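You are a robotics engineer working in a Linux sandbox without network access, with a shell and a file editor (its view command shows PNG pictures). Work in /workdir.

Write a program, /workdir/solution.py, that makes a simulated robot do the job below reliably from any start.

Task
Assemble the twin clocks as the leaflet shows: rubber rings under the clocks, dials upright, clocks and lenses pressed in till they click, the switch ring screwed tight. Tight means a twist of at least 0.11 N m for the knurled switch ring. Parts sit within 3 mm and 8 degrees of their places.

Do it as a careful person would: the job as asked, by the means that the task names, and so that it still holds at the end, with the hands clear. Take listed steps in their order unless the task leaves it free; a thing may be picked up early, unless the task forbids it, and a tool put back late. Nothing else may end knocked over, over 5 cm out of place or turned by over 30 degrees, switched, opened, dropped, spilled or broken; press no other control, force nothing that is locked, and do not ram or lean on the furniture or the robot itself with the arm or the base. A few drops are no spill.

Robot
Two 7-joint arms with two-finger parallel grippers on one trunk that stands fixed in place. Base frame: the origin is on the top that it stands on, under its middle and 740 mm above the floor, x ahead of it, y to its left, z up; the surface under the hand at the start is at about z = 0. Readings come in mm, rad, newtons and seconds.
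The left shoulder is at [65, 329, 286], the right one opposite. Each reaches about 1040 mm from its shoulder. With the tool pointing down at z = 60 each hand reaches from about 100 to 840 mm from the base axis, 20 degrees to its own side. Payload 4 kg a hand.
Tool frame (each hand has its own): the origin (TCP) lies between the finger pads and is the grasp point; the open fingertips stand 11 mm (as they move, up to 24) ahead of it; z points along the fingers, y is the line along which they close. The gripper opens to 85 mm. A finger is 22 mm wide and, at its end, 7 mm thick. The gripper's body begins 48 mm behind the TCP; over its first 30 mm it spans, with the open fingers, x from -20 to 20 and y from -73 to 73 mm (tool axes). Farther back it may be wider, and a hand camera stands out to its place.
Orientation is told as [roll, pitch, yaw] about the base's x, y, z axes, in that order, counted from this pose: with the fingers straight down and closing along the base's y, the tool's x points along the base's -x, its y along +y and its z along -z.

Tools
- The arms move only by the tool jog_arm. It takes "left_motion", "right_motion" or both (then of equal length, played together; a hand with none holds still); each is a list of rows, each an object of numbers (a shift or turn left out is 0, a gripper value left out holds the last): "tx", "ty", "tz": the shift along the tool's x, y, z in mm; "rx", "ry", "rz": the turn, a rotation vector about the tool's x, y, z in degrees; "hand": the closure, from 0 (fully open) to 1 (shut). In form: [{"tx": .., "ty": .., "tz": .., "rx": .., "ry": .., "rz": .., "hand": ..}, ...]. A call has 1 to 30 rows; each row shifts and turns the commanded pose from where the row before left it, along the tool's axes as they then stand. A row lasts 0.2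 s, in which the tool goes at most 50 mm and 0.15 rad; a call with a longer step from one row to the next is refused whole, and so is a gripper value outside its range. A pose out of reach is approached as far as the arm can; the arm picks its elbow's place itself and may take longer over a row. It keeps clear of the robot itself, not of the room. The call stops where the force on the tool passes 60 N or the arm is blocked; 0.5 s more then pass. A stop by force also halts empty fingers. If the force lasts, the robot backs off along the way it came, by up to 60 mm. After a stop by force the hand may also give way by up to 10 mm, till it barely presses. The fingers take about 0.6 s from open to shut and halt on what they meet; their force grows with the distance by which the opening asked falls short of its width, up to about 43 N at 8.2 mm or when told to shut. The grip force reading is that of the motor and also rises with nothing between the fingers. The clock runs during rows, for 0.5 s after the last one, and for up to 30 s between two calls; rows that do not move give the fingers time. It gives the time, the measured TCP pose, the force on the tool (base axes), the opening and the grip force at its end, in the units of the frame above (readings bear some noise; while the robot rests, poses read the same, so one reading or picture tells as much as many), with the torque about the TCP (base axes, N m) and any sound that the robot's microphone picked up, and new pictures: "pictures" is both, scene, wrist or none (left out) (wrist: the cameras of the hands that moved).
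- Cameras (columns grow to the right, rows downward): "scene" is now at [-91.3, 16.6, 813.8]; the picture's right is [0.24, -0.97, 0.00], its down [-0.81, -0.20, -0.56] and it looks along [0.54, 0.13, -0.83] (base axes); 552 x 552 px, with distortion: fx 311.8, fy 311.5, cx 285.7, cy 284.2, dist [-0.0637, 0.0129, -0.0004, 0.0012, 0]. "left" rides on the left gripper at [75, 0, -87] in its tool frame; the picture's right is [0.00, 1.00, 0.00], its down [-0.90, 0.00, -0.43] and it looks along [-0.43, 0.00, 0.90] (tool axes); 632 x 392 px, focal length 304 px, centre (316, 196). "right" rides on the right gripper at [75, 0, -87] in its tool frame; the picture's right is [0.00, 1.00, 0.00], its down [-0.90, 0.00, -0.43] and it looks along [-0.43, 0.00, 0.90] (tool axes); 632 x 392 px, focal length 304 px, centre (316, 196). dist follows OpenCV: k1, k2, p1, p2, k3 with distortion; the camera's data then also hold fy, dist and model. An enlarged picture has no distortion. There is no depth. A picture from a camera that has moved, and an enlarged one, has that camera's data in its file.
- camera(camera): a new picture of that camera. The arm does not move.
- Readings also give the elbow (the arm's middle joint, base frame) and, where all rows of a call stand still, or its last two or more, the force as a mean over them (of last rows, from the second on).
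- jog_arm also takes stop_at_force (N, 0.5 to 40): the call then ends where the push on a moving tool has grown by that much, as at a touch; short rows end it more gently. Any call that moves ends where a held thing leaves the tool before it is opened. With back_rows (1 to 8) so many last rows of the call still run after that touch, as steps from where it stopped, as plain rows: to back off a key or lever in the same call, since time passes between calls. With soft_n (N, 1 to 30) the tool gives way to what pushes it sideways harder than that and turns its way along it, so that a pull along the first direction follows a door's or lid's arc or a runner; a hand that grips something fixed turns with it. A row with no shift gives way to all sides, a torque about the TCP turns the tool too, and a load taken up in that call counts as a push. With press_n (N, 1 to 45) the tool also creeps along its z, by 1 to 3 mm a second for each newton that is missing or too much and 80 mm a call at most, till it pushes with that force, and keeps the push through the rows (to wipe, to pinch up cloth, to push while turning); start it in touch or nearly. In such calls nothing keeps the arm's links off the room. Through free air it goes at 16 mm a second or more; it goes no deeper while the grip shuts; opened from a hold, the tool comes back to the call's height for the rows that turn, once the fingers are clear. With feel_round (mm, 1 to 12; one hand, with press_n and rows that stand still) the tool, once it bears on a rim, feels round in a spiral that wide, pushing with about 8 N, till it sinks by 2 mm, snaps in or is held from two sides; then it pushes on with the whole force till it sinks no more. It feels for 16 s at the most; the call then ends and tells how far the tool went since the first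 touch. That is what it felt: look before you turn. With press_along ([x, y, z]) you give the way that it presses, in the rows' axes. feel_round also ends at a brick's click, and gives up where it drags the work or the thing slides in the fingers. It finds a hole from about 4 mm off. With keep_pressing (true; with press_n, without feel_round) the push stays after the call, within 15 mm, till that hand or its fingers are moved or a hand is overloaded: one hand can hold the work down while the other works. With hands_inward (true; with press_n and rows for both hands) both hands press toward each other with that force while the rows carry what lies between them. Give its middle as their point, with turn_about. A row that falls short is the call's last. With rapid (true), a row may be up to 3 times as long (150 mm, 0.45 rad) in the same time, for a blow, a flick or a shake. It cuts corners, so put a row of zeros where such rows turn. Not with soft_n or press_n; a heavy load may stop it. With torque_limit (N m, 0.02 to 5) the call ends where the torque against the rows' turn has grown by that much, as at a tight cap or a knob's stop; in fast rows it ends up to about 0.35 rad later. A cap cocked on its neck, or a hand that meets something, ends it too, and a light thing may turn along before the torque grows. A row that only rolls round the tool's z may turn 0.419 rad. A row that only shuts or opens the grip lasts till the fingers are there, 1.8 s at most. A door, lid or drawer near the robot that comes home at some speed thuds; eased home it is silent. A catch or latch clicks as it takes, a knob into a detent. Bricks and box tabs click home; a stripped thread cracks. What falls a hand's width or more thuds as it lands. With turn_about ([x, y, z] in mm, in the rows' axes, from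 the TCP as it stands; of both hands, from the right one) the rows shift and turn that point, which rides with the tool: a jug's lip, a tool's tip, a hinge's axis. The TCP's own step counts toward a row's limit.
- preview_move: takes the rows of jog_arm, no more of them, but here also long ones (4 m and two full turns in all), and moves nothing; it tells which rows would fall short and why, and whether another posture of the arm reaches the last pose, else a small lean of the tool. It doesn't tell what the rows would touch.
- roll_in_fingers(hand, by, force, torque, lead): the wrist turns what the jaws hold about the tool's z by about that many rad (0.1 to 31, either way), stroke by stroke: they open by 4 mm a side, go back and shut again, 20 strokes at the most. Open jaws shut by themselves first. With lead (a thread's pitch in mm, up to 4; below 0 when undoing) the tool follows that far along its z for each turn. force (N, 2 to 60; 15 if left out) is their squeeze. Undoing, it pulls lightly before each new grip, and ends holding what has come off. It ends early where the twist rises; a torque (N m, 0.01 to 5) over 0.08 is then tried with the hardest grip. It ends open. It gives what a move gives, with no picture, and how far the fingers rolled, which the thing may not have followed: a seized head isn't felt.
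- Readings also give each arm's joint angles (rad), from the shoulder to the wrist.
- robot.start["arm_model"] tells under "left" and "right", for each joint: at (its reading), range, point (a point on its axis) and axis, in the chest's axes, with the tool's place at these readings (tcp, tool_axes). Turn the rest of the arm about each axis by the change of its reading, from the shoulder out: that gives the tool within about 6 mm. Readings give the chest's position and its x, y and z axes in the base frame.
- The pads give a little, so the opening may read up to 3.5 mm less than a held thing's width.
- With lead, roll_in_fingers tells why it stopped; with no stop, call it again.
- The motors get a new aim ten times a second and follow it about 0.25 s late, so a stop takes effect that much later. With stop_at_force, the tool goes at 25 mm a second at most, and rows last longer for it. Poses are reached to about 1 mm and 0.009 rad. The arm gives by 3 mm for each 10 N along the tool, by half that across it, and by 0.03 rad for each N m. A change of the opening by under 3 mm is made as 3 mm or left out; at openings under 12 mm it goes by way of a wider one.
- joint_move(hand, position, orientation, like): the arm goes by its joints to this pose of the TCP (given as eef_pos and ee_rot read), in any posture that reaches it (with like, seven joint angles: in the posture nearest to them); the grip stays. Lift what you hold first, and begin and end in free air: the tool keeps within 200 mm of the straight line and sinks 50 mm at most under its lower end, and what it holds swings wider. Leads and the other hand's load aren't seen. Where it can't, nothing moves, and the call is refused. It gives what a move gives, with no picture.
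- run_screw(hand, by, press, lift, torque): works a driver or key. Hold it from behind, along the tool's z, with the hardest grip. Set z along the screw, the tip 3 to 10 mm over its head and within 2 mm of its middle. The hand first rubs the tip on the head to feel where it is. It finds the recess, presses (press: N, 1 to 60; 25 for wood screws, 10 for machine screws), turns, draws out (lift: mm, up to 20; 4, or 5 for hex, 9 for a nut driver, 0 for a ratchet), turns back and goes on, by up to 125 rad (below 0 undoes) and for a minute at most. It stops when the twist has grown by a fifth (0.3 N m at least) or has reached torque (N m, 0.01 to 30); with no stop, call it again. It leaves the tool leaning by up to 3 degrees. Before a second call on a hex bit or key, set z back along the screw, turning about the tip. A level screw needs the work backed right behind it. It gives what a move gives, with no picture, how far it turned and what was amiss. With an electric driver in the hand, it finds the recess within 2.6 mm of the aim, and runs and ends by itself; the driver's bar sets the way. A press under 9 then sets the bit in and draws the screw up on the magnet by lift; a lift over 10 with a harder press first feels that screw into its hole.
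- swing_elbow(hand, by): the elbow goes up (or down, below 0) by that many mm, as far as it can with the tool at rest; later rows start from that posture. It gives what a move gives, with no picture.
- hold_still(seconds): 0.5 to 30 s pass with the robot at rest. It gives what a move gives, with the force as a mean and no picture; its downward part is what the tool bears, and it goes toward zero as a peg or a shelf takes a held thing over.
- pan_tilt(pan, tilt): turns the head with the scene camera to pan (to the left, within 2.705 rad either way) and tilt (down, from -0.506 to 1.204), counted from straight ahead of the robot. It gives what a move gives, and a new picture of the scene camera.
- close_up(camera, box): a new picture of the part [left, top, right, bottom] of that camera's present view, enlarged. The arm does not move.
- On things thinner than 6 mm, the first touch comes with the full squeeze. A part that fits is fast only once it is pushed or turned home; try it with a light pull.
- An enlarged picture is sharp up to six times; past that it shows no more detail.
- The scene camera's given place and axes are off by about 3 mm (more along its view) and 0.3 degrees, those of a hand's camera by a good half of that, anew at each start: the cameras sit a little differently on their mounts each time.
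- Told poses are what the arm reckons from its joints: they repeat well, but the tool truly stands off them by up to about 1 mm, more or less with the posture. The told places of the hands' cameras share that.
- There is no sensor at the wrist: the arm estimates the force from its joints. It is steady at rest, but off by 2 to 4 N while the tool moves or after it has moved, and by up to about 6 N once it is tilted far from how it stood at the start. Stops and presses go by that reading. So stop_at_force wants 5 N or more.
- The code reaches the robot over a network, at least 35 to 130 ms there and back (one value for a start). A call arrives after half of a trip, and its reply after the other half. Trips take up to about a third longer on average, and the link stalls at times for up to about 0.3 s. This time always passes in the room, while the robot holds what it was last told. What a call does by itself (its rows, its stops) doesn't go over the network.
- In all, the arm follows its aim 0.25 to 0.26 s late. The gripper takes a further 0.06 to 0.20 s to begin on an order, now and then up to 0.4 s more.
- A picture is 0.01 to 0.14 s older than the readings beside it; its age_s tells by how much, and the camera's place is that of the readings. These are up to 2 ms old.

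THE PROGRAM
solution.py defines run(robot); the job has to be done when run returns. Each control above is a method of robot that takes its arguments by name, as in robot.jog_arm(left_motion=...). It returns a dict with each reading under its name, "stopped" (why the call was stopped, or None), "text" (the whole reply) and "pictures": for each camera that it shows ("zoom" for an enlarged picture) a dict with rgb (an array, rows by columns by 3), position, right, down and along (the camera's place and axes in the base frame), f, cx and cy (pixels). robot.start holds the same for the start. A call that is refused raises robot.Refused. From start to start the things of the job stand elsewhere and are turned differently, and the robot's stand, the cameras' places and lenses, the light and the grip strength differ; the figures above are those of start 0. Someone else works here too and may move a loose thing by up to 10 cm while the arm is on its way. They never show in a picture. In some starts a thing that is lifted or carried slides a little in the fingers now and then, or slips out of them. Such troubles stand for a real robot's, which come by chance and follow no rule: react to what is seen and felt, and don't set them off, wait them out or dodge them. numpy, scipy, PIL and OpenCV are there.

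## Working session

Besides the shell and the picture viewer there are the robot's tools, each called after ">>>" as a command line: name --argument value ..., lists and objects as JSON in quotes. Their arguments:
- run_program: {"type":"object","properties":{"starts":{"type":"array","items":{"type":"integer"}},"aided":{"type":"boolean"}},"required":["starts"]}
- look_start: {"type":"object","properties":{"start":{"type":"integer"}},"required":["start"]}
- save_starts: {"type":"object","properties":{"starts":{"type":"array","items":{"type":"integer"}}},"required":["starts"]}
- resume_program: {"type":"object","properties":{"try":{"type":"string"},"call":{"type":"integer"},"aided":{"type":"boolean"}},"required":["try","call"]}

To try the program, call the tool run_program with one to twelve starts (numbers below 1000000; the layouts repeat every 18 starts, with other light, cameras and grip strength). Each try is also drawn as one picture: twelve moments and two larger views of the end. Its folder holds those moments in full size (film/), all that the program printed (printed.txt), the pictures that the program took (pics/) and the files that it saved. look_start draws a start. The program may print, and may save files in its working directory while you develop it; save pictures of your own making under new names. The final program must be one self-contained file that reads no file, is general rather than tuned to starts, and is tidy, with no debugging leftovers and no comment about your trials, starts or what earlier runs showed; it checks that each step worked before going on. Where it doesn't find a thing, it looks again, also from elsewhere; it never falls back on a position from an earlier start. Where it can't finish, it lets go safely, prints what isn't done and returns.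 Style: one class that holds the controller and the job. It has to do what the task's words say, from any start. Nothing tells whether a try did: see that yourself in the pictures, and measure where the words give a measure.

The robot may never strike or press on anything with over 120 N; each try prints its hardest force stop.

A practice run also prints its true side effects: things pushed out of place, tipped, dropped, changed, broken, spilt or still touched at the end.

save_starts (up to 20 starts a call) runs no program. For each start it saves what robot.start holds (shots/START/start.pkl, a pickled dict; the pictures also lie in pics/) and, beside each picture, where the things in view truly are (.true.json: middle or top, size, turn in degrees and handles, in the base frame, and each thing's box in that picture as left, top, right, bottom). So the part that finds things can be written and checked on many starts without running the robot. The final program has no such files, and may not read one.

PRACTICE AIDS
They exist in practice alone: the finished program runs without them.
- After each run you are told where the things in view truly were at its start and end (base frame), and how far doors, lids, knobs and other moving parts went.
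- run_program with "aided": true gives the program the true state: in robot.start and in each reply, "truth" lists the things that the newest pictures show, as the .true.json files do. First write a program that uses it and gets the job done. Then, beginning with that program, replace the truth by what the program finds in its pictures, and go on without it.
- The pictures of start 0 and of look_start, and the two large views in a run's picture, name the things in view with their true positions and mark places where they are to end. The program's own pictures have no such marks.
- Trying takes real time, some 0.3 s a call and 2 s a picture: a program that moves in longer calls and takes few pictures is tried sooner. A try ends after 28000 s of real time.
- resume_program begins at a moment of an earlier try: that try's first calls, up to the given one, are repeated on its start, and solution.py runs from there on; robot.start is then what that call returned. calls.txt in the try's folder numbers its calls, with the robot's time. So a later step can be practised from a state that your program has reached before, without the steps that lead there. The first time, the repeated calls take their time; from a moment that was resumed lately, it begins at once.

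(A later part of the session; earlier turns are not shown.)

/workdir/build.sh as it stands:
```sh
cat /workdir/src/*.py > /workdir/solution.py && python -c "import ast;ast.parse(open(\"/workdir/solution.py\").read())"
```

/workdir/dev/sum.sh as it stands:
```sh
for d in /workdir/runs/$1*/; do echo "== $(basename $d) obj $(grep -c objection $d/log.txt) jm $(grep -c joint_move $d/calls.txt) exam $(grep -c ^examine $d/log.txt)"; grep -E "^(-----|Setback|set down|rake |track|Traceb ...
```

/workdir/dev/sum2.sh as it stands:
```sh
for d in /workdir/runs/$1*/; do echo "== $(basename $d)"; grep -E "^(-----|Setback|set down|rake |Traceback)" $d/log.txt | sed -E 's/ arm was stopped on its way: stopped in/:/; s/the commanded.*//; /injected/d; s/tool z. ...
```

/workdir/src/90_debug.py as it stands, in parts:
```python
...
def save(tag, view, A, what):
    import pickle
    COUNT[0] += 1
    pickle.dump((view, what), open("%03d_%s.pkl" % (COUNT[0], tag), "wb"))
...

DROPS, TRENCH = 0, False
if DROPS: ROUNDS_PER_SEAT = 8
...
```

>>> run_program --starts '[612,613,614,615,616,617,618,619,620,621,622,623]'

```text
start 612: the program ran to its end; ended at 593 s after 387 calls; force stops 0; side effects: none; picture: runs/038_start612/film.png
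truly, at the start (base frame, mm): clock housing middle [319.0, 150.0, 59.0], turned -90.0 degrees; rubber mounting ring middle [411.0, 402.0, 24.0], turned 107.0 degrees; rubber mounting ring middle [361.0, 293.0, 24.0], turned -90.0 degrees; green lamp lens middle [261.0, 340.0, 30.0], turned -90.0 degrees; orange lamp lens middle [326.0, 361.0, 30.0], turned 124.0 degrees; black speedometer middle [345.0, -94.0, 42.0], turned -141.0 degrees; white rev counter middle [366.0, 5.0, 42.0], turned -115.0 degrees; knurled switch ring middle [266.0, -30.0, 23.0], turned -90.0 degrees; clock parts board middle [321.0, 150.0, 13.0], turned -90.0 degrees; clocks leaflet middle [580.0, 183.0, 133.0], turned -88.0 degrees; water tub middle [516.0, 650.0, 28.0], turned -90.0 degrees
truly, at the end (base frame, mm): clock housing middle [319.0, 150.0, 59.0], turned -90.0 degrees; rubber mounting ring middle [369.0, 200.0, 100.0], turned 107.0 degrees; rubber mounting ring middle [369.0, 100.0, 100.0], turned -147.0 degrees; green lamp lens middle [303.0, 186.0, 79.0], turned -150.0 degrees; orange lamp lens middle [303.0, 150.0, 79.0], turned -136.0 degrees; blue lamp lens middle [303.0, 114.0, 79.0], turned -95.0 degrees; black speedometer middle [369.0, 200.0, 95.0], turned -90.0 degrees; white rev counter middle [369.0, 100.0, 95.0], turned -91.0 degrees; knurled switch ring middle [252.0, 150.0, 91.0], turned -117.0 degrees; yellow duster middle [359.0, -393.0, 22.0], its own corners [[418.0, -370.0, 5.0], [465.0, -434.0, 17.0], [309.0, -335.0, 43.0], [354.0, -303.0, 1.0]], 20% lying open; water tub middle [516.0, 650.0, 28.0], turned -90.0 degrees; clock parts board middle [321.0, 150.0, 13.0], turned -90.0 degrees; clocks leaflet middle [580.0, 183.0, 133.0], turned -88.0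 degrees
The twin clocks are assembled.

start 613: the program ran to its end; ended at 479 s after 310 calls; force stops 0; side effects: none; picture: runs/038_start613/film.png
truly, at the start (base frame, mm): clock housing middle [319.0, 50.0, 59.0], turned -90.0 degrees; rubber mounting ring middle [317.0, 300.0, 24.0], turned -7.0 degrees; rubber mounting ring middle [405.0, 210.0, 24.0], turned 53.0 degrees; green lamp lens middle [261.0, 240.0, 30.0], turned -90.0 degrees; orange lamp lens middle [330.0, 212.0, 30.0], turned 90.0 degrees; blue lamp lens middle [175.0, 286.0, 12.0], turned -112.0 degrees; black speedometer middle [371.0, -194.0, 42.0], turned 28.0 degrees; white rev counter middle [366.0, -95.0, 42.0], turned -115.0 degrees; knurled switch ring middle [266.0, -130.0, 23.0], turned -90.0 degrees; clocks leaflet middle [592.0, 95.0, 133.0], turned -91.0 degrees; clock parts board middle [321.0, 50.0, 13.0], turned -90.0 degrees; water tub middle [516.0, 550.0, 28.0], turned -90.0 degrees
truly, at the end (base frame, mm): clock housing middle [319.0, 50.0, 59.0], turned -90.0 degrees; rubber mounting ring middle [369.0, 100.0, 100.0], turned -38.0 degrees; rubber mounting ring middle [369.0, 0.0, 100.0], turned -37.0 degrees; green lamp lens middle [303.0, 86.0, 79.0], turned -178.0 degrees; orange lamp lens middle [303.0, 50.0, 79.0], turned -1.0 degrees; blue lamp lens middle [303.0, 14.0, 79.0], turned -112.0 degrees; black speedometer middle [369.0, 100.0, 95.0], turned -90.0 degrees; white rev counter middle [369.0, 0.0, 95.0], turned -90.0 degrees; knurled switch ring middle [252.0, 50.0, 91.0], turned -90.0 degrees; yellow duster middle [359.0, -493.0, 22.0], its own corners [[418.0, -470.0, 5.0], [465.0, -534.0, 17.0], [309.0, -435.0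, 43.0], [354.0, -403.0, 1.0]], 20% lying open; water tub middle [516.0, 550.0, 28.0], turned -90.0 degrees
The twin clocks are assembled.

start 614: the program ran to its end; ended at 677 s after 428 calls; force stops 0; side effects: none; picture: runs/038_start614/film.png
truly, at the start (base frame, mm): clock housing middle [319.0, 50.0, 59.0], turned -90.0 degrees; rubber mounting ring middle [361.0, 285.0, 24.0], turned -90.0 degrees; rubber mounting ring middle [361.0, 193.0, 24.0], turned -90.0 degrees; green lamp lens middle [195.0, 220.0, 9.0], turned 99.0 degrees; orange lamp lens middle [193.0, 191.0, 9.0], turned -89.0 degrees; blue lamp lens middle [261.0, 285.0, 30.0], turned -90.0 degrees; black speedometer middle [410.0, -200.0, 42.0], turned 141.0 degrees; white rev counter middle [415.0, -94.0, 42.0], turned 116.0 degrees; knurled switch ring middle [266.0, -130.0, 23.0], turned -90.0 degrees; clocks leaflet middle [598.0, 56.0, 133.0], turned -95.0 degrees; clock parts board middle [321.0, 50.0, 13.0], turned -90.0 degrees; yellow duster middle [359.0, -493.0, 22.0], its own corners [[418.0, -470.0, 5.0], [465.0, -534.0, 17.0], [309.0, -435.0, 43.0], [354.0, -403.0, 1.0]], 20% lying open
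truly, at the end (base frame, mm): clock housing middle [319.0, 50.0, 59.0], turned -90.0 degrees; rubber mounting ring middle [369.0, 100.0, 100.0], turned -90.0 degrees; rubber mounting ring middle [369.0, 0.0, 100.0], turned -89.0 degrees; green lamp lens middle [303.0, 86.0, 79.0], turned -175.0 degrees; orange lamp lens middle [303.0, 50.0, 79.0], turned -14.0 degrees; blue lamp lens middle [303.0, 14.0, 79.0], turned -119.0 degrees; black speedometer middle [369.0, 100.0, 95.0], turned -90.0 degrees; white rev counter middle [369.0, 0.0, 95.0], turned -89.0 degrees; knurled switch ring middle [252.0, 50.0, 91.0], turned -74.0 degrees; yellow duster middle [359.0, -493.0, 22.0], its own corners [[418.0, -470.0, 5.0], [465.0, -534.0, 17.0], [309.0, -435.0, 43.0], [354.0, -403.0, 1.0]], 20% lying open; water tub middle [516.0, 550.0, 28.0], turned -90.0 degrees
The twin clocks are assembled.

start 615: the program ran to its end; ended at 511 s after 341 calls; force stops 0; side effects: none; picture: runs/038_start615/film.png
truly, at the start (base frame, mm): clock housing middle [319.0, 150.0, 59.0], turned -90.0 degrees; rubber mounting ring middle [361.0, 385.0, 24.0], turned -90.0 degrees; rubber mounting ring middle [361.0, 293.0, 24.0], turned -90.0 degrees; green lamp lens middle [222.0, 316.0, 30.0], turned -88.0 degrees; orange lamp lens middle [295.0, 329.0, 30.0], turned 93.0 degrees; blue lamp lens middle [214.0, 387.0, 30.0], turned 89.0 degrees; black speedometer middle [394.0, -95.0, 42.0], turned -53.0 degrees; white rev counter middle [413.0, 6.0, 42.0], turned 3.0 degrees; knurled switch ring middle [266.0, -30.0, 23.0], turned -90.0 degrees; clock parts board middle [321.0, 150.0, 13.0], turned -90.0 degrees; clocks leaflet middle [574.0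, 182.0, 133.0], turned -90.0 degrees; water tub middle [516.0, 650.0, 28.0], turned -90.0 degrees
truly, at the end (base frame, mm): clock housing middle [319.0, 150.0, 59.0], turned -90.0 degrees; rubber mounting ring middle [369.0, 200.0, 100.0], turned -90.0 degrees; rubber mounting ring middle [369.0, 100.0, 100.0], turned -149.0 degrees; green lamp lens middle [303.0, 186.0, 79.0], turned -179.0 degrees; orange lamp lens middle [303.0, 150.0, 79.0], turned 3.0 degrees; blue lamp lens middle [303.0, 114.0, 79.0], turned 111.0 degrees; black speedometer middle [369.0, 200.0, 95.0], turned -89.0 degrees; white rev counter middle [369.0, 100.0, 95.0], turned -90.0 degrees; knurled switch ring middle [252.0, 150.0, 91.0], turned -120.0 degrees; yellow duster middle [359.0, -393.0, 22.0], its own corners [[418.0, -370.0, 5.0], [465.0, -434.0, 17.0], [309.0, -335.0, 43.0], [354.0, -303.0, 1.0]], 20% lying open; water tub middle [516.0, 650.0, 28.0], turned -90.0 degrees; clock parts board middle [321.0, 150.0, 13.0], turned -90.0 degrees; clocks leaflet middle [574.0, 182.0, 133.0], turned -90.0 degrees
The twin clocks are assembled.

start 616: the program ran to its end; ended at 518 s after 355 calls; force stops 0; side effects: none; picture: runs/038_start616/film.png
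truly, at the start (base frame, mm): clock housing middle [319.0, 0.0, 59.0], turned -90.0 degrees; rubber mounting ring middle [399.0, 237.0, 24.0], turned 86.0 degrees; rubber mounting ring middle [361.0, 143.0, 24.0], turned -90.0 degrees; green lamp lens middle [300.0, 169.0, 30.0], turned -172.0 degrees; orange lamp lens middle [216.0, 192.0, 30.0], turned 150.0 degrees; blue lamp lens middle [261.0, 235.0, 30.0], turned -90.0 degrees; black speedometer middle [343.0, -250.0, 42.0], turned 154.0 degrees; white rev counter middle [366.0, -145.0, 42.0], turned -115.0 degrees; knurled switch ring middle [266.0, -180.0, 23.0], turned -90.0 degrees; clocks leaflet middle [564.0, -71.0, 133.0], turned -86.0 degrees; clock parts board middle [321.0, 0.0, 13.0], turned -90.0 degrees
truly, at the end (base frame, mm): clock housing middle [319.0, 0.0, 59.0], turned -90.0 degrees; rubber mounting ring middle [369.0, 50.0, 100.0], turned 89.0 degrees; rubber mounting ring middle [369.0, -50.0, 100.0], turned -94.0 degrees; green lamp lens middle [303.0, 36.0, 79.0], turned 98.0 degrees; orange lamp lens middle [303.0, 0.0, 79.0], turned 60.0 degrees; blue lamp lens middle [303.0, -36.0, 79.0], turned -77.0 degrees; black speedometer middle [369.0, 50.0, 95.0], turned -90.0 degrees; white rev counter middle [369.0, -50.0, 95.0], turned -90.0 degrees; knurled switch ring middle [252.0, 0.0, 91.0], turned -61.0 degrees; yellow duster middle [359.0, -543.0, 22.0], its own corners [[418.0, -520.0, 5.0], [465.0, -584.0, 17.0], [309.0, -485.0, 43.0], [354.0, -453.0, 1.0]], 20% lying open; water tub middle [516.0, 500.0, 28.0], turned -90.0 degrees
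The twin clocks are assembled.

start 617: the program ran to its end; ended at 467 s after 311 calls; force stops 0; side effects: none; picture: runs/038_start617/film.png
truly, at the start (base frame, mm): clock housing middle [319.0, 50.0, 59.0], turned -90.0 degrees; rubber mounting ring middle [381.0, 292.0, 24.0], turned -78.0 degrees; rubber mounting ring middle [361.0, 193.0, 24.0], turned -90.0 degrees; green lamp lens middle [216.0, 229.0, 30.0], turned 87.0 degrees; orange lamp lens middle [289.0, 195.0, 30.0], turned -173.0 degrees; blue lamp lens middle [261.0, 285.0, 30.0], turned -90.0 degrees; black speedometer middle [348.0, -189.0, 42.0], turned -102.0 degrees; white rev counter middle [428.0, -112.0, 42.0], turned -13.0 degrees; knurled switch ring middle [266.0, -130.0, 23.0], turned -90.0 degrees; clocks leaflet middle [589.0, 55.0, 133.0], turned -93.0 degrees; clock parts board middle [321.0, 50.0, 13.0], turned -90.0 degrees
truly, at the end (base frame, mm): clock housing middle [319.0, 50.0, 59.0], turned -90.0 degrees; rubber mounting ring middle [369.0, 101.0, 100.0], turned -79.0 degrees; rubber mounting ring middle [368.0, 1.0, 100.0], turned -90.0 degrees; orange lamp lens middle [303.0, 50.0, 79.0], turned 97.0 degrees; blue lamp lens middle [303.0, 14.0, 79.0], turned -90.0 degrees; black speedometer middle [369.0, 100.0, 95.0], turned -90.0 degrees; white rev counter middle [369.0, 0.0, 95.0], turned -90.0 degrees; knurled switch ring middle [252.0, 51.0, 91.0], turned -57.0 degrees; yellow duster middle [359.0, -493.0, 22.0], its own corners [[418.0, -470.0, 5.0], [465.0, -534.0, 17.0], [309.0, -435.0, 43.0], [354.0, -403.0, 1.0]], 20% lying open; water tub middle [516.0, 550.0, 28.0], turned -90.0 degrees
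The twin clocks are assembled.

start 618: the program ran to its end; ended at 613 s after 405 calls; force stops 0; side effects: none; picture: runs/038_start618/film.png
truly, at the start (base frame, mm): clock housing middle [294.0, 35.0, 59.0], turned 75.0 degrees; rubber mounting ring middle [339.0, 280.0, 24.0], turned 149.0 degrees; rubber mounting ring middle [384.0, 197.0, 24.0], turned 177.0 degrees; green lamp lens middle [223.0, 245.0, 30.0], turned -92.0 degrees; orange lamp lens middle [222.0, 200.0, 30.0], turned -92.0 degrees; blue lamp lens middle [131.0, 287.0, 12.0], turned -123.0 degrees; black speedometer middle [229.0, -195.0, 42.0], turned 13.0 degrees; white rev counter middle [424.0, -163.0, 27.0], turned 92.0 degrees; knurled switch ring middle [217.0, -125.0, 23.0], turned -92.0 degrees; clocks leaflet middle [549.0, 162.0, 133.0], turned -85.0 degrees; clock parts board middle [277.0, 53.0, 13.0], turned -92.0 degrees
truly, at the end (base frame, mm): clock housing middle [295.0, 35.0, 59.0], turned 75.0 degrees; rubber mounting ring middle [234.0, 0.0, 100.0], turned -112.0 degrees; rubber mounting ring middle [259.0, 97.0, 100.0], turned 177.0 degrees; green lamp lens middle [301.0, -4.0, 79.0], turned -92.0 degrees; orange lamp lens middle [310.0, 31.0, 79.0], turned -62.0 degrees; blue lamp lens middle [319.0, 66.0, 79.0], turned -78.0 degrees; black speedometer middle [234.0, 0.0, 95.0], turned 75.0 degrees; white rev counter middle [259.0, 97.0, 95.0], turned 75.0 degrees; knurled switch ring middle [359.0, 18.0, 91.0], turned -92.0 degrees; yellow duster middle [309.0, -493.0, 22.0], its own corners [[368.0, -470.0, 5.0], [415.0, -534.0, 17.0], [259.0, -435.0, 43.0], [304.0, -403.0, 1.0]], 20% lying open; water tub middle [466.0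, 550.0, 28.0], turned -90.0 degrees
The twin clocks are assembled.

start 619: the program ran to its end; ended at 482 s after 339 calls; force stops 0; side effects: none; picture: runs/038_start619/film.png
truly, at the start (base frame, mm): clock housing middle [319.0, 100.0, 59.0], turned -90.0 degrees; rubber mounting ring middle [425.0, 341.0, 24.0], turned 117.0 degrees; rubber mounting ring middle [361.0, 243.0, 24.0], turned -90.0 degrees; green lamp lens middle [309.0, 344.0, 30.0], turned -165.0 degrees; orange lamp lens middle [296.0, 303.0, 30.0], turned 44.0 degrees; blue lamp lens middle [199.0, 301.0, 12.0], turned -140.0 degrees; black speedometer middle [309.0, -148.0, 42.0], turned 79.0 degrees; white rev counter middle [464.0, -44.0, 30.0], turned 160.0 degrees; knurled switch ring middle [266.0, -80.0, 23.0], turned -90.0 degrees; clocks leaflet middle [586.0, 104.0, 133.0], turned -89.0 degrees; clock parts board middle [321.0, 100.0, 13.0], turned -90.0 degrees; water tub middle [516.0, 600.0, 28.0], turned -90.0 degrees
truly, at the end (base frame, mm): clock housing middle [319.0, 100.0, 59.0], turned -90.0 degrees; rubber mounting ring middle [369.0, 50.0, 100.0], turned 85.0 degrees; rubber mounting ring middle [369.0, 151.0, 100.0], turned -89.0 degrees; green lamp lens middle [303.0, 136.0, 79.0], turned -135.0 degrees; orange lamp lens middle [303.0, 100.0, 79.0], turned 15.0 degrees; blue lamp lens middle [303.0, 64.0, 79.0], turned -140.0 degrees; black speedometer middle [369.0, 150.0, 95.0], turned -90.0 degrees; white rev counter middle [369.0, 50.0, 95.0], turned -90.0 degrees; knurled switch ring middle [252.0, 100.0, 91.0], turned -63.0 degrees; yellow duster middle [359.0, -443.0, 22.0], its own corners [[418.0, -420.0, 5.0],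 [465.0, -484.0, 17.0], [309.0, -385.0, 43.0], [354.0, -353.0, 1.0]], 20% lying open; water tub middle [516.0, 600.0, 28.0], turned -90.0 degrees
The twin clocks are assembled.

start 620: the program ran to its end; ended at 554 s after 390 calls; force stops 0; side effects: none; picture: runs/038_start620/film.png
truly, at the start (base frame, mm): clock housing middle [267.0, 62.0, 59.0], turned -85.0 degrees; rubber mounting ring middle [255.0, 310.0, 24.0], turned -40.0 degrees; rubber mounting ring middle [370.0, 245.0, 21.0], turned 9.0 degrees; green lamp lens middle [261.0, 226.0, 30.0], turned 154.0 degrees; black speedometer middle [306.0, -187.0, 42.0], turned 23.0 degrees; white rev counter middle [326.0, -79.0, 42.0], turned -110.0 degrees; knurled switch ring middle [229.0, -122.0, 23.0], turned -85.0 degrees; clocks leaflet middle [537.0, 73.0, 133.0], turned -85.0 degrees; clock parts board middle [269.0, 62.0, 13.0], turned -85.0 degrees; yellow duster middle [309.0, -443.0, 22.0], its own corners [[368.0, -420.0, 5.0], [415.0, -484.0, 17.0], [259.0, -385.0, 43.0], [304.0, -353.0, 1.0]], 20% lying open
truly, at the end (base frame, mm): clock housing middle [267.0, 62.0, 59.0], turned -85.0 degrees; rubber mounting ring middle [313.0, 116.0, 100.0], turned -42.0 degrees; rubber mounting ring middle [321.0, 16.0, 100.0], turned -32.0 degrees; green lamp lens middle [248.0, 96.0, 79.0], turned 64.0 degrees; orange lamp lens middle [251.0, 61.0, 79.0], turned -130.0 degrees; blue lamp lens middle [254.0, 25.0, 79.0], turned -83.0 degrees; black speedometer middle [313.0, 116.0, 95.0], turned -86.0 degrees; white rev counter middle [321.0, 16.0, 95.0], turned -86.0 degrees; knurled switch ring middle [201.0, 56.0, 91.0], turned -66.0 degrees; yellow duster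 middle [309.0, -443.0, 22.0], its own corners [[368.0, -420.0, 5.0], [415.0, -484.0, 17.0], [259.0, -385.0, 43.0], [304.0, -353.0, 1.0]], 20% lying open; water tub middle [466.0, 600.0, 28.0], turned -90.0 degrees
The twin clocks are assembled.

start 621: the program ran to its end; ended at 562 s after 429 calls; force stops 0; side effects: none; picture: runs/038_start621/film.png
truly, at the start (base frame, mm): clock housing middle [269.0, 150.0, 59.0], turned -90.0 degrees; rubber mounting ring middle [311.0, 385.0, 24.0], turned -90.0 degrees; rubber mounting ring middle [311.0, 293.0, 24.0], turned -90.0 degrees; green lamp lens middle [185.0, 342.0, 30.0], turned -169.0 degrees; orange lamp lens middle [211.0, 295.0, 30.0], turned -90.0 degrees; blue lamp lens middle [211.0, 385.0, 30.0], turned -90.0 degrees; black speedometer middle [316.0, -75.0, 42.0], turned -70.0 degrees; white rev counter middle [409.0, 10.0, 31.0], turned -180.0 degrees; knurled switch ring middle [216.0, -30.0, 23.0], turned -90.0 degrees; clocks leaflet middle [549.0, 163.0, 133.0], turned -96.0 degrees; clock parts board middle [271.0, 150.0, 13.0], turned -90.0 degrees; water tub middle [466.0, 650.0, 28.0], turned -90.0 degrees
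truly, at the end (base frame, mm): clock housing middle [269.0, 151.0, 59.0], turned -90.0 degrees; rubber mounting ring middle [319.0, 101.0, 100.0], turned 46.0 degrees; rubber mounting ring middle [320.0, 200.0, 100.0], turned -92.0 degrees; green lamp lens middle [253.0, 187.0, 79.0], turned -170.0 degrees; orange lamp lens middle [253.0, 151.0, 79.0], turned 179.0 degrees; blue lamp lens middle [253.0, 115.0, 79.0], turned 101.0 degrees; black speedometer middle [319.0, 201.0, 95.0], turned -90.0 degrees; white rev counter middle [319.0, 101.0, 95.0], turned -89.0 degrees; knurled switch ring middle [202.0, 151.0, 91.0], turned -119.0 degrees; water tub middle [466.0, 650.0, 28.0], turned -90.0 degrees; yellow duster middle [309.0, -393.0, 22.0], its own corners [[368.0, -370.0, 5.0], [415.0, -434.0, 17.0], [259.0, -335.0, 43.0], [304.0, -303.0, 1.0]], 20% lying open; clock parts board middle [271.0, 150.0, 13.0], turned -90.0 degrees
The twin clocks are assembled.

start 622: the program ran to its end; ended at 461 s after 309 calls; force stops 0; side effects: none; picture: runs/038_start622/film.png
truly, at the start (base frame, mm): clock housing middle [269.0, 0.0, 59.0], turned -90.0 degrees; rubber mounting ring middle [335.0, 246.0, 24.0], turned -84.0 degrees; rubber mounting ring middle [370.0, 154.0, 24.0], turned -42.0 degrees; green lamp lens middle [211.0, 190.0, 30.0], turned -90.0 degrees; orange lamp lens middle [253.0, 185.0, 30.0], turned -151.0 degrees; blue lamp lens middle [139.0, 237.0, 12.0], turned 73.0 degrees; black speedometer middle [316.0, -225.0, 42.0], turned -70.0 degrees; white rev counter middle [316.0, -145.0, 42.0], turned -115.0 degrees; knurled switch ring middle [216.0, -180.0, 23.0], turned -90.0 degrees; clocks leaflet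 middle [531.0, 28.0, 133.0], turned -92.0 degrees; clock parts board middle [271.0, 0.0, 13.0], turned -90.0 degrees
truly, at the end (base frame, mm): clock housing middle [269.0, 0.0, 59.0], turned -90.0 degrees; rubber mounting ring middle [319.0, 50.0, 100.0], turned -52.0 degrees; rubber mounting ring middle [320.0, -50.0, 100.0], turned -43.0 degrees; green lamp lens middle [253.0, 36.0, 79.0], turned 179.0 degrees; orange lamp lens middle [253.0, 0.0, 79.0], turned 119.0 degrees; blue lamp lens middle [253.0, -36.0, 79.0], turned 73.0 degrees; black speedometer middle [319.0, 50.0, 95.0], turned -90.0 degrees; white rev counter middle [319.0, -50.0, 95.0], turned -90.0 degrees; knurled switch ring middle [202.0, 0.0, 91.0], turned -90.0 degrees; yellow duster middle [309.0, -543.0, 22.0], its own corners [[368.0, -520.0, 5.0], [415.0, -584.0, 17.0], [259.0, -485.0, 43.0], [304.0, -453.0, 1.0]], 20% lying open; water tub middle [466.0, 500.0, 28.0], turned -90.0 degrees
The twin clocks are assembled.

start 623: the program ran to its end; ended at 545 s after 368 calls; force stops 0; side effects: none; picture: runs/038_start623/film.png
truly, at the start (base frame, mm): clock housing middle [319.0, 150.0, 59.0], turned -90.0 degrees; rubber mounting ring middle [361.0, 385.0, 24.0], turned -90.0 degrees; rubber mounting ring middle [438.0, 362.0, 20.0], turned -172.0 degrees; green lamp lens middle [291.0, 356.0, 30.0], turned 75.0 degrees; orange lamp lens middle [298.0, 299.0, 30.0], turned -62.0 degrees; blue lamp lens middle [149.0, 353.0, 9.0], turned 99.0 degrees; black speedometer middle [379.0, -97.0, 42.0], turned -84.0 degrees; white rev counter middle [366.0, 5.0, 42.0], turned -115.0 degrees; knurled switch ring middle [266.0, -30.0, 23.0], turned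 -90.0 degrees; clocks leaflet middle [569.0, 42.0, 133.0], turned -88.0 degrees; clock parts board middle [321.0, 150.0, 13.0], turned -90.0 degrees; water tub middle [516.0, 650.0, 28.0], turned -90.0 degrees
truly, at the end (base frame, mm): clock housing middle [318.0, 150.0, 59.0], turned -89.0 degrees; rubber mounting ring middle [367.0, 200.0, 100.0], turned -90.0 degrees; rubber mounting ring middle [368.0, 101.0, 100.0], turned -111.0 degrees; green lamp lens middle [301.0, 185.0, 79.0], turned 74.0 degrees; orange lamp lens middle [302.0, 149.0, 79.0], turned -121.0 degrees; blue lamp lens middle [302.0, 113.0, 79.0], turned -4.0 degrees; black speedometer middle [367.0, 200.0, 95.0], turned -89.0 degrees; white rev counter middle [368.0, 100.0, 95.0], turned -89.0 degrees; knurled switch ring middle [251.0, 149.0, 91.0], turned -119.0 degrees; yellow duster middle [359.0, -393.0, 22.0], its own corners [[418.0, -370.0, 5.0], [465.0, -434.0, 17.0], [309.0, -335.0, 43.0], [354.0, -303.0, 1.0]], 20% lying open; water tub middle [516.0, 650.0, 28.0], turned -90.0 degrees; clock parts board middle [321.0, 150.0, 13.0], turned -90.0 degrees
The twin clocks are assembled.
```

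```bash
cd /workdir; sh dev/sum.sh 038 110 | cut -c1-200; grep -E "green|snap|pop" runs/038_start617/log.txt | head -8 | cut -c1-160; ls runs/038_start617/film | tail -4; python -c "
from PIL import Image
im=Image.open('runs/038_start617/film.png'); print(im.size); w,h=im.size; im.crop((0,int(h*0.55),w,h)).resize((1100,int(1100*h*0.45/w))).save('v/a.png')"
```

```text
== 038_start612 obj 6 jm 1 exam 10
[green 47] [orange 85] [blue 126] 
   set down at [255.44  32.35  45.42] tool z [ 0.1  -0.15 -0.98] axis [ 0.47 -0.81 -0.34] [blue 195] 
   set down at [232.56 -67.64  41.11] tool z [ 0.61 -0.62 -0.49] axis [-0.  0.  1.] [blue 241] [switch 295] [rubber 427] [rubber 466] [black 505] [white 546] 
== 038_start613 obj 3 jm 0 exam 8
[green 41] [orange 79] [blue 121] [switch 167] [rubber 304] [rubber 350] [black 389] [white 429] 
== 038_start614 obj 5 jm 0 exam 12
[green 43] 
   set down at [ 260.37 -177.13   45.2 ] tool z [-0.   -0.64 -0.77] axis [ 0. -0.  1.] [green 97] [orange 138] 
   rake right [200.05 177.65  44.07] [-42.43  42.43   0.  ] True [ 0.    0.31 -0.95] [0.71 0.67 0.22] [orange 181] 
   set down at [ 346.05 -150.51   46.05] tool z [-0.34  0.   -0.94] axis [-0.94  0.   -0.34] [orange 234] 
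   set down at [ 242.69 -195.42   44.82] tool z [ 0.78  0.   -0.63] axis [-0. -0.  1.] [orange 282] [blue 326] [switch 373] [rubber 510] [rubber 545] [black 587] [white 628] 
== 038_start615 obj 4 jm 0 exam 9
[green 46] [orange 83] [blue 129] 
   set down at [292.59 -96.41  51.  ] tool z [-0.25  0.25 -0.94] axis [ 0. -0.  1.] [blue 172] [switch 209] [rubber 341] [rubber 379] [black 413] [white 457] 
== 038_start616 obj 0 jm 0 exam 10
[green 42] [orange 81] [blue 124] [switch 166] [rubber 299] [rubber 337] 
   Setback: the right: row 5 (right hand): the held thing left the tool;  [rubber 370] [black 409] [white 449] 
   Setback: the fingers did not close on the white clock  [white 472] 
== 038_start617 obj 0 jm 0 exam 8
[green 39] [orange 80] [blue 123] [switch 167] [rubber 301] [rubber 337] [black 375] [white 422] 
== 038_start618 obj 15 jm 1 exam 11
[green 43] [orange 84] [blue 127] 
   set down at [300.47 193.67  49.2 ] tool z [-0.35  0.35 -0.87] axis [-0.  0.  1.] [blue 179] [switch 220] [rubber 365] 
   Setback: the left: row 5 (left hand): the held thing left the tool;  [rubber 395] [rubber 434] [black 471] [white 519] 
   set down at [ 293.64 -172.22   62.09] tool z [ 0.61 -0.61 -0.5 ] axis [ 0. -0.  1.] [white 562] 
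== 038_start619 obj 2 jm 0 exam 9
[green 40] [orange 72] [blue 111] [switch 154] [rubber 287] [rubber 320] [black 353] [white 396] 
   set down at [328.1  -79.81  63.95] tool z [ 0.66 -0.39 -0.64] axis [ 0. -0.  1.] [white 436] 
== 038_start620 obj 7 jm 0 exam 12
[green 43] [orange 79] [blue 119] [switch 165] [rubber 298] 
   Setback: the fingers did not close on the rubber ring  [rubber 324] [rubber 364] 
   set down at [207.94 -91.78  45.11] tool z [ 0.13  0.07 -0.99] axis [0. 0. 1.] [rubber 409] 
   Setback: the left: row 4 (left hand): the held thing left the tool;  [rubber 435] [black 473] [white 512] 
== 038_start621 obj 59 jm 0 exam 10
[green 44] [orange 87] [blue 129] 
   set down at [245.82  15.51  51.4 ] tool z [ 0.66 -0.38 -0.64] axis [-0.  0.  1.] [blue 171] [switch 210] [rubber 342] [rubber 380] [black 416] [white 460] 
   set down at [309.09 -75.91  64.04] tool z [ 0.66 -0.38 -0.65] axis [ 0. -0.  1.] [white 518] 
== 038_start622 obj 0 jm 0 exam 8
[green 41] [orange 78] [blue 118] [switch 165] [rubber 296] [rubber 337] [black 378] [white 419] 
== 038_start623 obj 3 jm 0 exam 10
[green 43] 
   set down at [387.18 310.96  49.5 ] tool z [-0.34 -0.   -0.94] axis [0. 0. 1.] [green 77] [orange 112] [blue 152] 
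   set down at [390.73 326.93  45.3 ] tool z [-0.31 -0.55 -0.78] axis [-0. -0.  1.] [blue 210] [switch 250] [rubber 380] [rubber 416] [black 456] [white 501] 
----- green lens 39.4
examine green lens [219.66 232.33  33.  ] -> [214.85 229.94  30.  ] [-0. -0.  1.] [0.59 0.38 0.63 0.36]
      HEARD right 10 ['press_n', 'press_along'] [304.  87. 104.] ['heard: snap'] snap
press 25 {} [304.  87. 104.] [   0.17    0.29 -160.08] [-4.5, -7.9, 26.3] ['heard: snap']
sits? green lens [0.52 0.73 0.86] 0.41 [0.6  0.46 0.69 0.48]
      HEARD right 10 ['press_n', 'press_along'] [303.6  50.7 103.1] ['heard: snap'] snap
press 25 {} [303.6  50.7 103.1] [  -0.4     0.29 -152.69] [-4.6, -8.2, 24.0] ['heard: snap']
      HEARD right 10 ['press_n', 'press_along'] [303.2  14.8 102.9] ['heard: snap'] snap
08_197s.png
09_329s.png
10_385s.png
11_467s.png
(1280, 1000)
```

View /workdir/v/a.png

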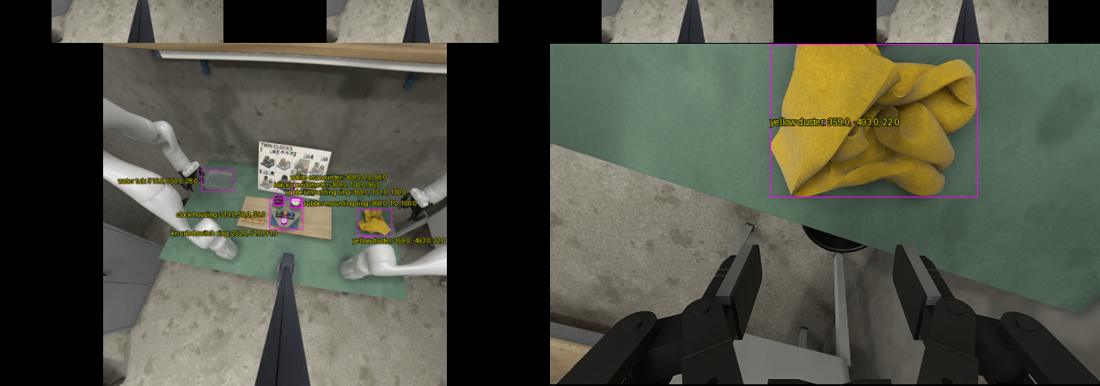

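```bash
cd /workdir/dev && python at.py 038_start617 415 470 330 all; ls ../runs/038_start617/pics | tail -4
```

```text
(990, 1320, 3)
343_zoom.json
343_zoom.png
346_zoom.json
346_zoom.png
```

View /workdir/v/a.png

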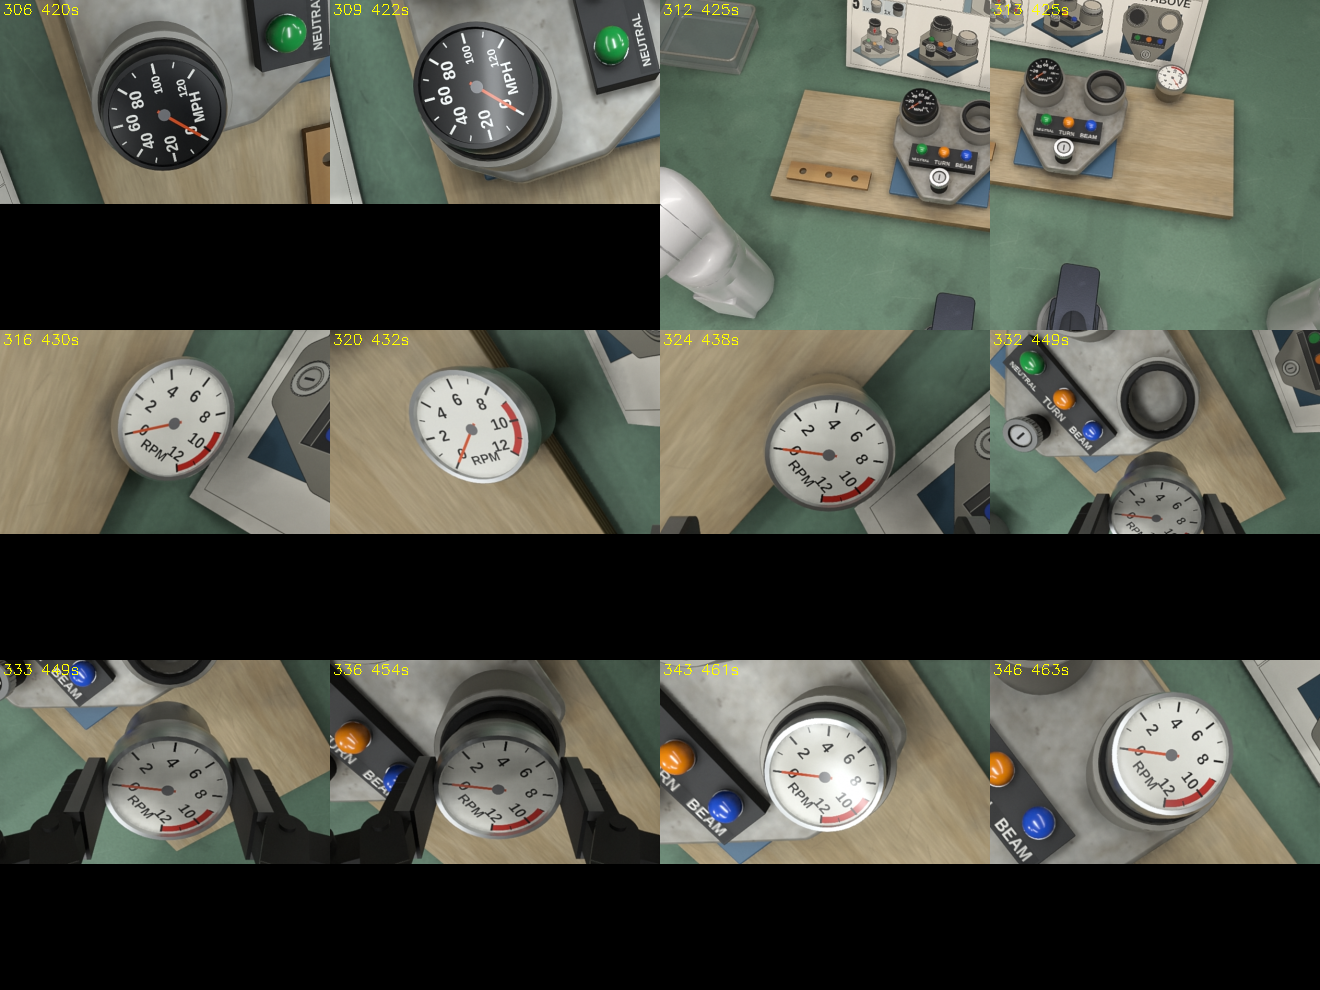

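```bash
cd /workdir; cp -r src src_v38; sed -i 's/^DROPS, TRENCH = 0, False/DROPS, TRENCH = 0.7, False/' src/90_debug.py; sh build.sh; grep -n "^DROPS" solution.py
```

```text
2101:DROPS, TRENCH = 0.7, False
```

>>> run_program --starts '[701,705,707,712]' --aided true

```text
start 701: the program ran to its end; ended at 1448 s after 1178 calls; force stops 0; side effects: none; picture: runs/039_start701/film.png
truly, at the start (base frame, mm): clock housing middle [315.0, 134.0, 59.0], turned -87.0 degrees; rubber mounting ring middle [346.0, 371.0, 24.0], turned -87.0 degrees; rubber mounting ring middle [425.0, 293.0, 21.0], turned 24.0 degrees; green lamp lens middle [275.0, 323.0, 30.0], turned -140.0 degrees; orange lamp lens middle [291.0, 278.0, 30.0], turned -177.0 degrees; blue lamp lens middle [164.0, 381.0, 12.0], turned -97.0 degrees; black speedometer middle [373.0, -89.0, 42.0], turned -67.0 degrees; white rev counter middle [369.0, -9.0, 42.0], turned -112.0 degrees; knurled switch ring middle [271.0, -48.0, 23.0], turned -87.0 degrees; clocks leaflet middle [580.0, 193.0, 133.0], turned -89.0 degrees; clock parts board middle [317.0, 134.0, 13.0], turned -87.0 degrees; water tub middle [516.0, 650.0, 28.0], turned -90.0 degrees
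truly, at the end (base frame, mm): clock housing middle [315.0, 134.0, 59.0], turned -87.0 degrees; rubber mounting ring middle [363.0, 187.0, 100.0], turned -88.0 degrees; rubber mounting ring middle [368.0, 86.0, 100.0], turned 3.0 degrees; green lamp lens middle [298.0, 169.0, 79.0], turned 155.0 degrees; blue lamp lens middle [301.0, 97.0, 79.0], turned -104.0 degrees; black speedometer middle [363.0, 186.0, 95.0], turned -88.0 degrees; white rev counter middle [262.0, 0.0, 45.0], turned 57.0 degrees; knurled switch ring middle [248.0, 131.0, 91.0], turned -109.0 degrees; yellow duster middle [359.0, -393.0, 22.0], its own corners [[418.0, -370.0, 5.0], [465.0, -434.0, 17.0], [309.0, -335.0, 43.0], [354.0, -303.0, 1.0]], 20% lying open; water tub middle [516.0, 650.0, 28.0], turned -90.0 degrees; clocks leaflet middle [580.0, 193.0, 133.0], turned -89.0 degrees
Not done: white clock. Last hindrance: no white clock is to be seen.

start 705: the program ran to its end; ended at 646 s after 448 calls; force stops 0; side effects: none; picture: runs/039_start705/film.png
truly, at the start (base frame, mm): clock housing middle [319.0, 150.0, 59.0], turned -90.0 degrees; rubber mounting ring middle [361.0, 385.0, 24.0], turned -90.0 degrees; rubber mounting ring middle [361.0, 293.0, 24.0], turned -90.0 degrees; green lamp lens middle [222.0, 316.0, 30.0], turned -88.0 degrees; orange lamp lens middle [295.0, 329.0, 30.0], turned 93.0 degrees; blue lamp lens middle [214.0, 387.0, 30.0], turned 89.0 degrees; black speedometer middle [394.0, -95.0, 42.0], turned -53.0 degrees; white rev counter middle [413.0, 6.0, 42.0], turned 3.0 degrees; knurled switch ring middle [266.0, -30.0, 23.0], turned -90.0 degrees; water tub middle [516.0, 650.0, 28.0], turned -90.0 degrees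; clocks leaflet middle [574.0, 182.0, 133.0], turned -90.0 degrees; clock parts board middle [321.0, 150.0, 13.0], turned -90.0 degrees
truly, at the end (base frame, mm): clock housing middle [319.0, 151.0, 59.0], turned -90.0 degrees; rubber mounting ring middle [369.0, 101.0, 100.0], turned -42.0 degrees; rubber mounting ring middle [369.0, 201.0, 100.0], turned -89.0 degrees; green lamp lens middle [303.0, 187.0, 79.0], turned -178.0 degrees; orange lamp lens middle [303.0, 151.0, 79.0], turned 59.0 degrees; blue lamp lens middle [303.0, 115.0, 79.0], turned 97.0 degrees; black speedometer middle [369.0, 201.0, 95.0], turned -90.0 degrees; white rev counter middle [369.0, 101.0, 95.0], turned -89.0 degrees; knurled switch ring middle [252.0, 151.0, 91.0], turned -89.0 degrees; yellow duster middle [359.0, -393.0, 22.0], its own corners [[418.0, -370.0, 5.0], [465.0, -434.0, 17.0], [309.0, -335.0, 43.0], [354.0, -303.0, 1.0]], 20% lying open; water tub middle [516.0, 650.0, 28.0], turned -90.0 degrees; clock parts board middle [321.0, 150.0, 13.0], turned -90.0 degrees; clocks leaflet middle [577.0, 182.0, 133.0], turned -90.0 degrees
The twin clocks are assembled.

start 707: the program ran to its end; ended at 823 s after 581 calls; force stops 0; side effects: none; picture: runs/039_start707/film.png
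truly, at the start (base frame, mm): clock housing middle [319.0, 50.0, 59.0], turned -90.0 degrees; rubber mounting ring middle [381.0, 292.0, 24.0], turned -78.0 degrees; rubber mounting ring middle [361.0, 193.0, 24.0], turned -90.0 degrees; green lamp lens middle [216.0, 229.0, 30.0], turned 87.0 degrees; orange lamp lens middle [289.0, 195.0, 30.0], turned -173.0 degrees; blue lamp lens middle [261.0, 285.0, 30.0], turned -90.0 degrees; black speedometer middle [348.0, -189.0, 42.0], turned -102.0 degrees; white rev counter middle [428.0, -112.0, 42.0], turned -13.0 degrees; knurled switch ring middle [266.0, -130.0, 23.0], turned -90.0 degrees; clocks leaflet middle [589.0, 55.0, 133.0], turned -93.0 degrees; clock parts board middle [321.0, 50.0, 13.0], turned -90.0 degrees
truly, at the end (base frame, mm): clock housing middle [319.0, 50.0, 59.0], turned -90.0 degrees; rubber mounting ring middle [369.0, 0.0, 100.0], turned -145.0 degrees; rubber mounting ring middle [369.0, 100.0, 100.0], turned -60.0 degrees; green lamp lens middle [303.0, 86.0, 79.0], turned -47.0 degrees; orange lamp lens middle [303.0, 50.0, 79.0], turned 59.0 degrees; blue lamp lens middle [303.0, 14.0, 79.0], turned 167.0 degrees; black speedometer middle [369.0, 100.0, 95.0], turned -90.0 degrees; white rev counter middle [369.0, 0.0, 95.0], turned -91.0 degrees; knurled switch ring middle [252.0, 50.0, 91.0], turned -73.0 degrees; yellow duster middle [359.0, -493.0, 22.0], its own corners [[418.0, -470.0, 5.0], [465.0, -534.0, 17.0], [309.0, -435.0, 43.0], [354.0, -403.0, 1.0]], 20% lying open; water tub middle [516.0, 550.0, 28.0], turned -90.0 degrees
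The twin clocks are assembled.

start 712: the program ran to its end; ended at 1103 s after 751 calls; force stops 0; side effects: none; picture: runs/039_start712/film.png
truly, at the start (base frame, mm): clock housing middle [269.0, 0.0, 59.0], turned -90.0 degrees; rubber mounting ring middle [335.0, 246.0, 24.0], turned -84.0 degrees; rubber mounting ring middle [370.0, 154.0, 24.0], turned -42.0 degrees; green lamp lens middle [211.0, 190.0, 30.0], turned -90.0 degrees; orange lamp lens middle [253.0, 185.0, 30.0], turned -151.0 degrees; blue lamp lens middle [139.0, 237.0, 12.0], turned 73.0 degrees; black speedometer middle [316.0, -225.0, 42.0], turned -70.0 degrees; white rev counter middle [316.0, -145.0, 42.0], turned -115.0 degrees; knurled switch ring middle [216.0, -180.0, 23.0], turned -90.0 degrees; clocks leaflet middle [531.0, 28.0, 133.0], turned -92.0 degrees; clock parts board middle [271.0, 0.0, 13.0], turned -90.0 degrees
truly, at the end (base frame, mm): clock housing middle [270.0, 4.0, 59.0], turned -90.0 degrees; rubber mounting ring middle [320.0, 54.0, 100.0], turned -142.0 degrees; rubber mounting ring middle [320.0, -46.0, 100.0], turned -39.0 degrees; green lamp lens middle [254.0, 40.0, 79.0], turned 82.0 degrees; orange lamp lens middle [254.0, 4.0, 79.0], turned -90.0 degrees; blue lamp lens middle [254.0, -32.0, 79.0], turned 128.0 degrees; black speedometer middle [320.0, 54.0, 95.0], turned -89.0 degrees; white rev counter middle [320.0, -46.0, 95.0], turned -88.0 degrees; knurled switch ring middle [203.0, 4.0, 91.0], turned 32.0 degrees; yellow duster middle [309.0, -543.0, 22.0], its own corners [[368.0, -520.0, 5.0], [415.0, -584.0, 17.0], [259.0, -485.0, 43.0], [304.0, -453.0, 1.0]], 20% lying open; water tub middle [466.0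, 500.0, 28.0], turned -90.0 degrees
The twin clocks are assembled.
```

```bash
cd /workdir; sed -i 's/^DROPS, TRENCH = 0.7, False/DROPS, TRENCH = 0, False/' src/90_debug.py; sh build.sh; awk '/^----- white/{p=1} p' runs/039_start701/log.txt | grep -E "^(-----|examine|Setback|dial)" | cut -c1-150 | head -40; sh dev/sum2.sh 039_start712 | cut -c1-150
```

```text
----- white clock 974.3
examine white clock [382.42  -9.03  53.  ] -> [368.46  -8.4   42.  ] [ 0. -0.  1.] [0.58 0.51 0.59 0.42]
dial 111.59 0.71 white clock
Setback DROP white clock travel [374.   8. 143.] housing [  53. -130.  143.]
Setback LANDED [([341.0, -95.0, 42.0], 180)]
Setback: injected 
----- white clock 1016.2
examine white clock [344.01 -97.01  53.  ] -> [340.69 -94.74  39.31] [ 0.01 -0.01 -1.  ] [0.55 0.51 0.68 0.5  0.62 0.4 ]
----- white clock 1056.4
examine white clock [267.85  -5.21  53.  ] -> [261.08  -2.82  40.17] [0.06 0.36 0.93] [0.15 0.47 0.24 0.56 0.26 0.44]
examine white clock [ 316.21 -312.56   35.  ] -> [ 330.19 -322.68   22.14] [ 0.01 -0.03 -1.  ] [0.17 0.   0.17 0.  ]
examine white clock [367.24  86.96  95.  ] -> [368.61  90.36  96.5 ] [-0.  0.  1.] [0.53 0.6  0.58 0.6 ]
dial -126.55 0.03 white clock
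Setback: no white clock is to be seen 
----- white clock 1120.4
examine white clock [267.83  -5.21  53.  ] -> [259.46  -3.65  40.24] [0.03 0.36 0.93] [0.15 0.51 0.25 0.48 0.3  0.4 ]
examine white clock [517.99 728.91  23.  ] -> [508.01 715.12  46.83] [0.05 0.99 0.09] [0.1  0.34 0.38 0.54 0.04 0.39]
examine white clock [ 317.18 -312.32   35.  ] -> [ 318.67 -323.04   27.21] [ 0.05  0.02 -1.  ] [0.23 0.   0.21 0.  ]
examine white clock [367.24  86.96  95.  ] -> [367.23  89.72  96.5 ] [-0.  0.  1.] [0.35 0.6  0.66 0.6 ]
dial 141.62 0.03 white clock
Setback: no white clock is to be seen 
----- white clock 1198.4
examine white clock [267.81  -5.21  53.  ] -> [262.12  -0.15  45.09] [ 0.86 -0.5   0.13] [0.51 0.48 0.52 0.09 0.53 0.48]
Setback: the white clock is no longer where it was 
----- white clock 1223.9
examine white clock [267.81  -5.21  53.  ] -> [259.4    2.18  26.66] [ 0.01 -0.    1.  ] [0.16 0.53 0.16 0.33 0.29 0.55]
examine white clock [ 316.93 -313.1    35.  ] -> [ 323.63 -322.18   21.71] [ 0.28 -0.   -0.96] [0.25 0.   0.15 0.  ]
examine white clock [367.24  86.96  95.  ] -> [368.3   89.65  96.5 ] [0. 0. 1.] [0.52 0.6  0.59 0.6  0.14 0.6 ]
dial -123.59 0.03 black clock
Setback: no white clock is to be seen 
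----- white clock 1287.5
examine white clock [267.79  -5.21  53.  ] -> [257.29   2.52  30.18] [ 0.09 -0.02  1.  ] [0.15 0.5  0.14 0.36 0.27 0.55]
examine white clock [536.31 708.47  23.  ] -> [559.46 710.35  51.77] [-0.03  1.    0.06] [0.14 0.43 0.27 0.4  0.09 0.38]
examine white clock [ 315.55 -312.27   35.  ] -> [ 321.81 -321.4    17.67] [ 0.12  0.01 -0.99] [0.21 0.   0.09 0.  ]
examine white clock [367.24  86.96  95.  ] -> [368.39  89.93  96.5 ] [-0.  0.  1.] [0.54 0.6  0.61 0.6  0.14 0.6 ]
dial -121.8 0.03 black clock
Setback: no white clock is to be seen 
----- white clock 1370.2
examine white clock [267.76  -5.21  53.  ] -> [261.19  -2.54  41.02] [0.07 0.36 0.93] [0.15 0.49 0.14 0.38 0.34 0.39]
examine white clock [527.46 720.14  23.  ] -> [542.09 715.4   41.36] [0.01 0.99 0.14] [0.25 0.4  0.38 0.46 0.09 0.43]
== 039_start712
[green 41] 
    DROP green lens pick [212. 190. 112.] housing [-57. 190. 112.] 
    LANDED [([216.0, 172.0, 35.0], 94)] [green 69] 
   : the fingers met something on their way to the green lens  [green 112] 
   set down at [272.87 145.51  46.84] ax [-0.87 -0.5   0.  ] [green 153] 
   set down at [270.26 233.46  45.48] ax [-0.5  -0.87  0.  ] [green 196] 
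   set down at [304.   148.98  45.67] ax [-0.  0.  1.] [green 254] [orange 295] 
    DROP orange lens travel [153.  17. 129.] housing [-116.   16.  129.] 
    LANDED [([103.0, -75.0, 9.0], 94)] [orange 328] 
   set down at [ 211.53 -245.4    46.9 ] ax [0. 1. 0.] [orange 372] 
   set down at [273.46 146.94  45.13] ax [-0.  0.  1.] [orange 421] [blue 462] 
    DROP blue lens travel [109. 112. 104.] housing [-160.  112.  104.] 
    LANDED [([64.0, 236.0, 12.0], 180)] [blue 497] 
   set down at [274.61 180.97  46.08] ax [ 0.81 -0.47 -0.34] [blue 547] 
   set down at [269.03 133.88  44.73] ax [ 0. -0.  1.] [blue 590] [switch 631] 
    DROP switch ring travel [135. -38. 116.] housing [-135.  -38.  116.] 
    LANDED [([148.0, -79.0, 14.0], 41)] [switch 664] 
   set down at [ 191.6  -155.88   42.98] ax [-0.98  0.    0.17] [switch 710] 
   set down at [ 214.99 -218.25   40.75] ax [-0.  0.  1.] [switch 759] [rubber 879] [rubber 929] 
    DROP rubber ring travel [414. 101. 108.] housing [144.  96. 108.] 
    LANDED [([320.0, 54.0, 100.0], 0), ([377.0, 142.0, 24.0], 0)] [rubber 957] [black 993] [white 1048] 
    DROP white clock enter [321. -46. 137.] housing [ 50. -50. 137.] 
    LANDED [([320.0, -46.0, 96.0], 0)] [white 1079] 
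```

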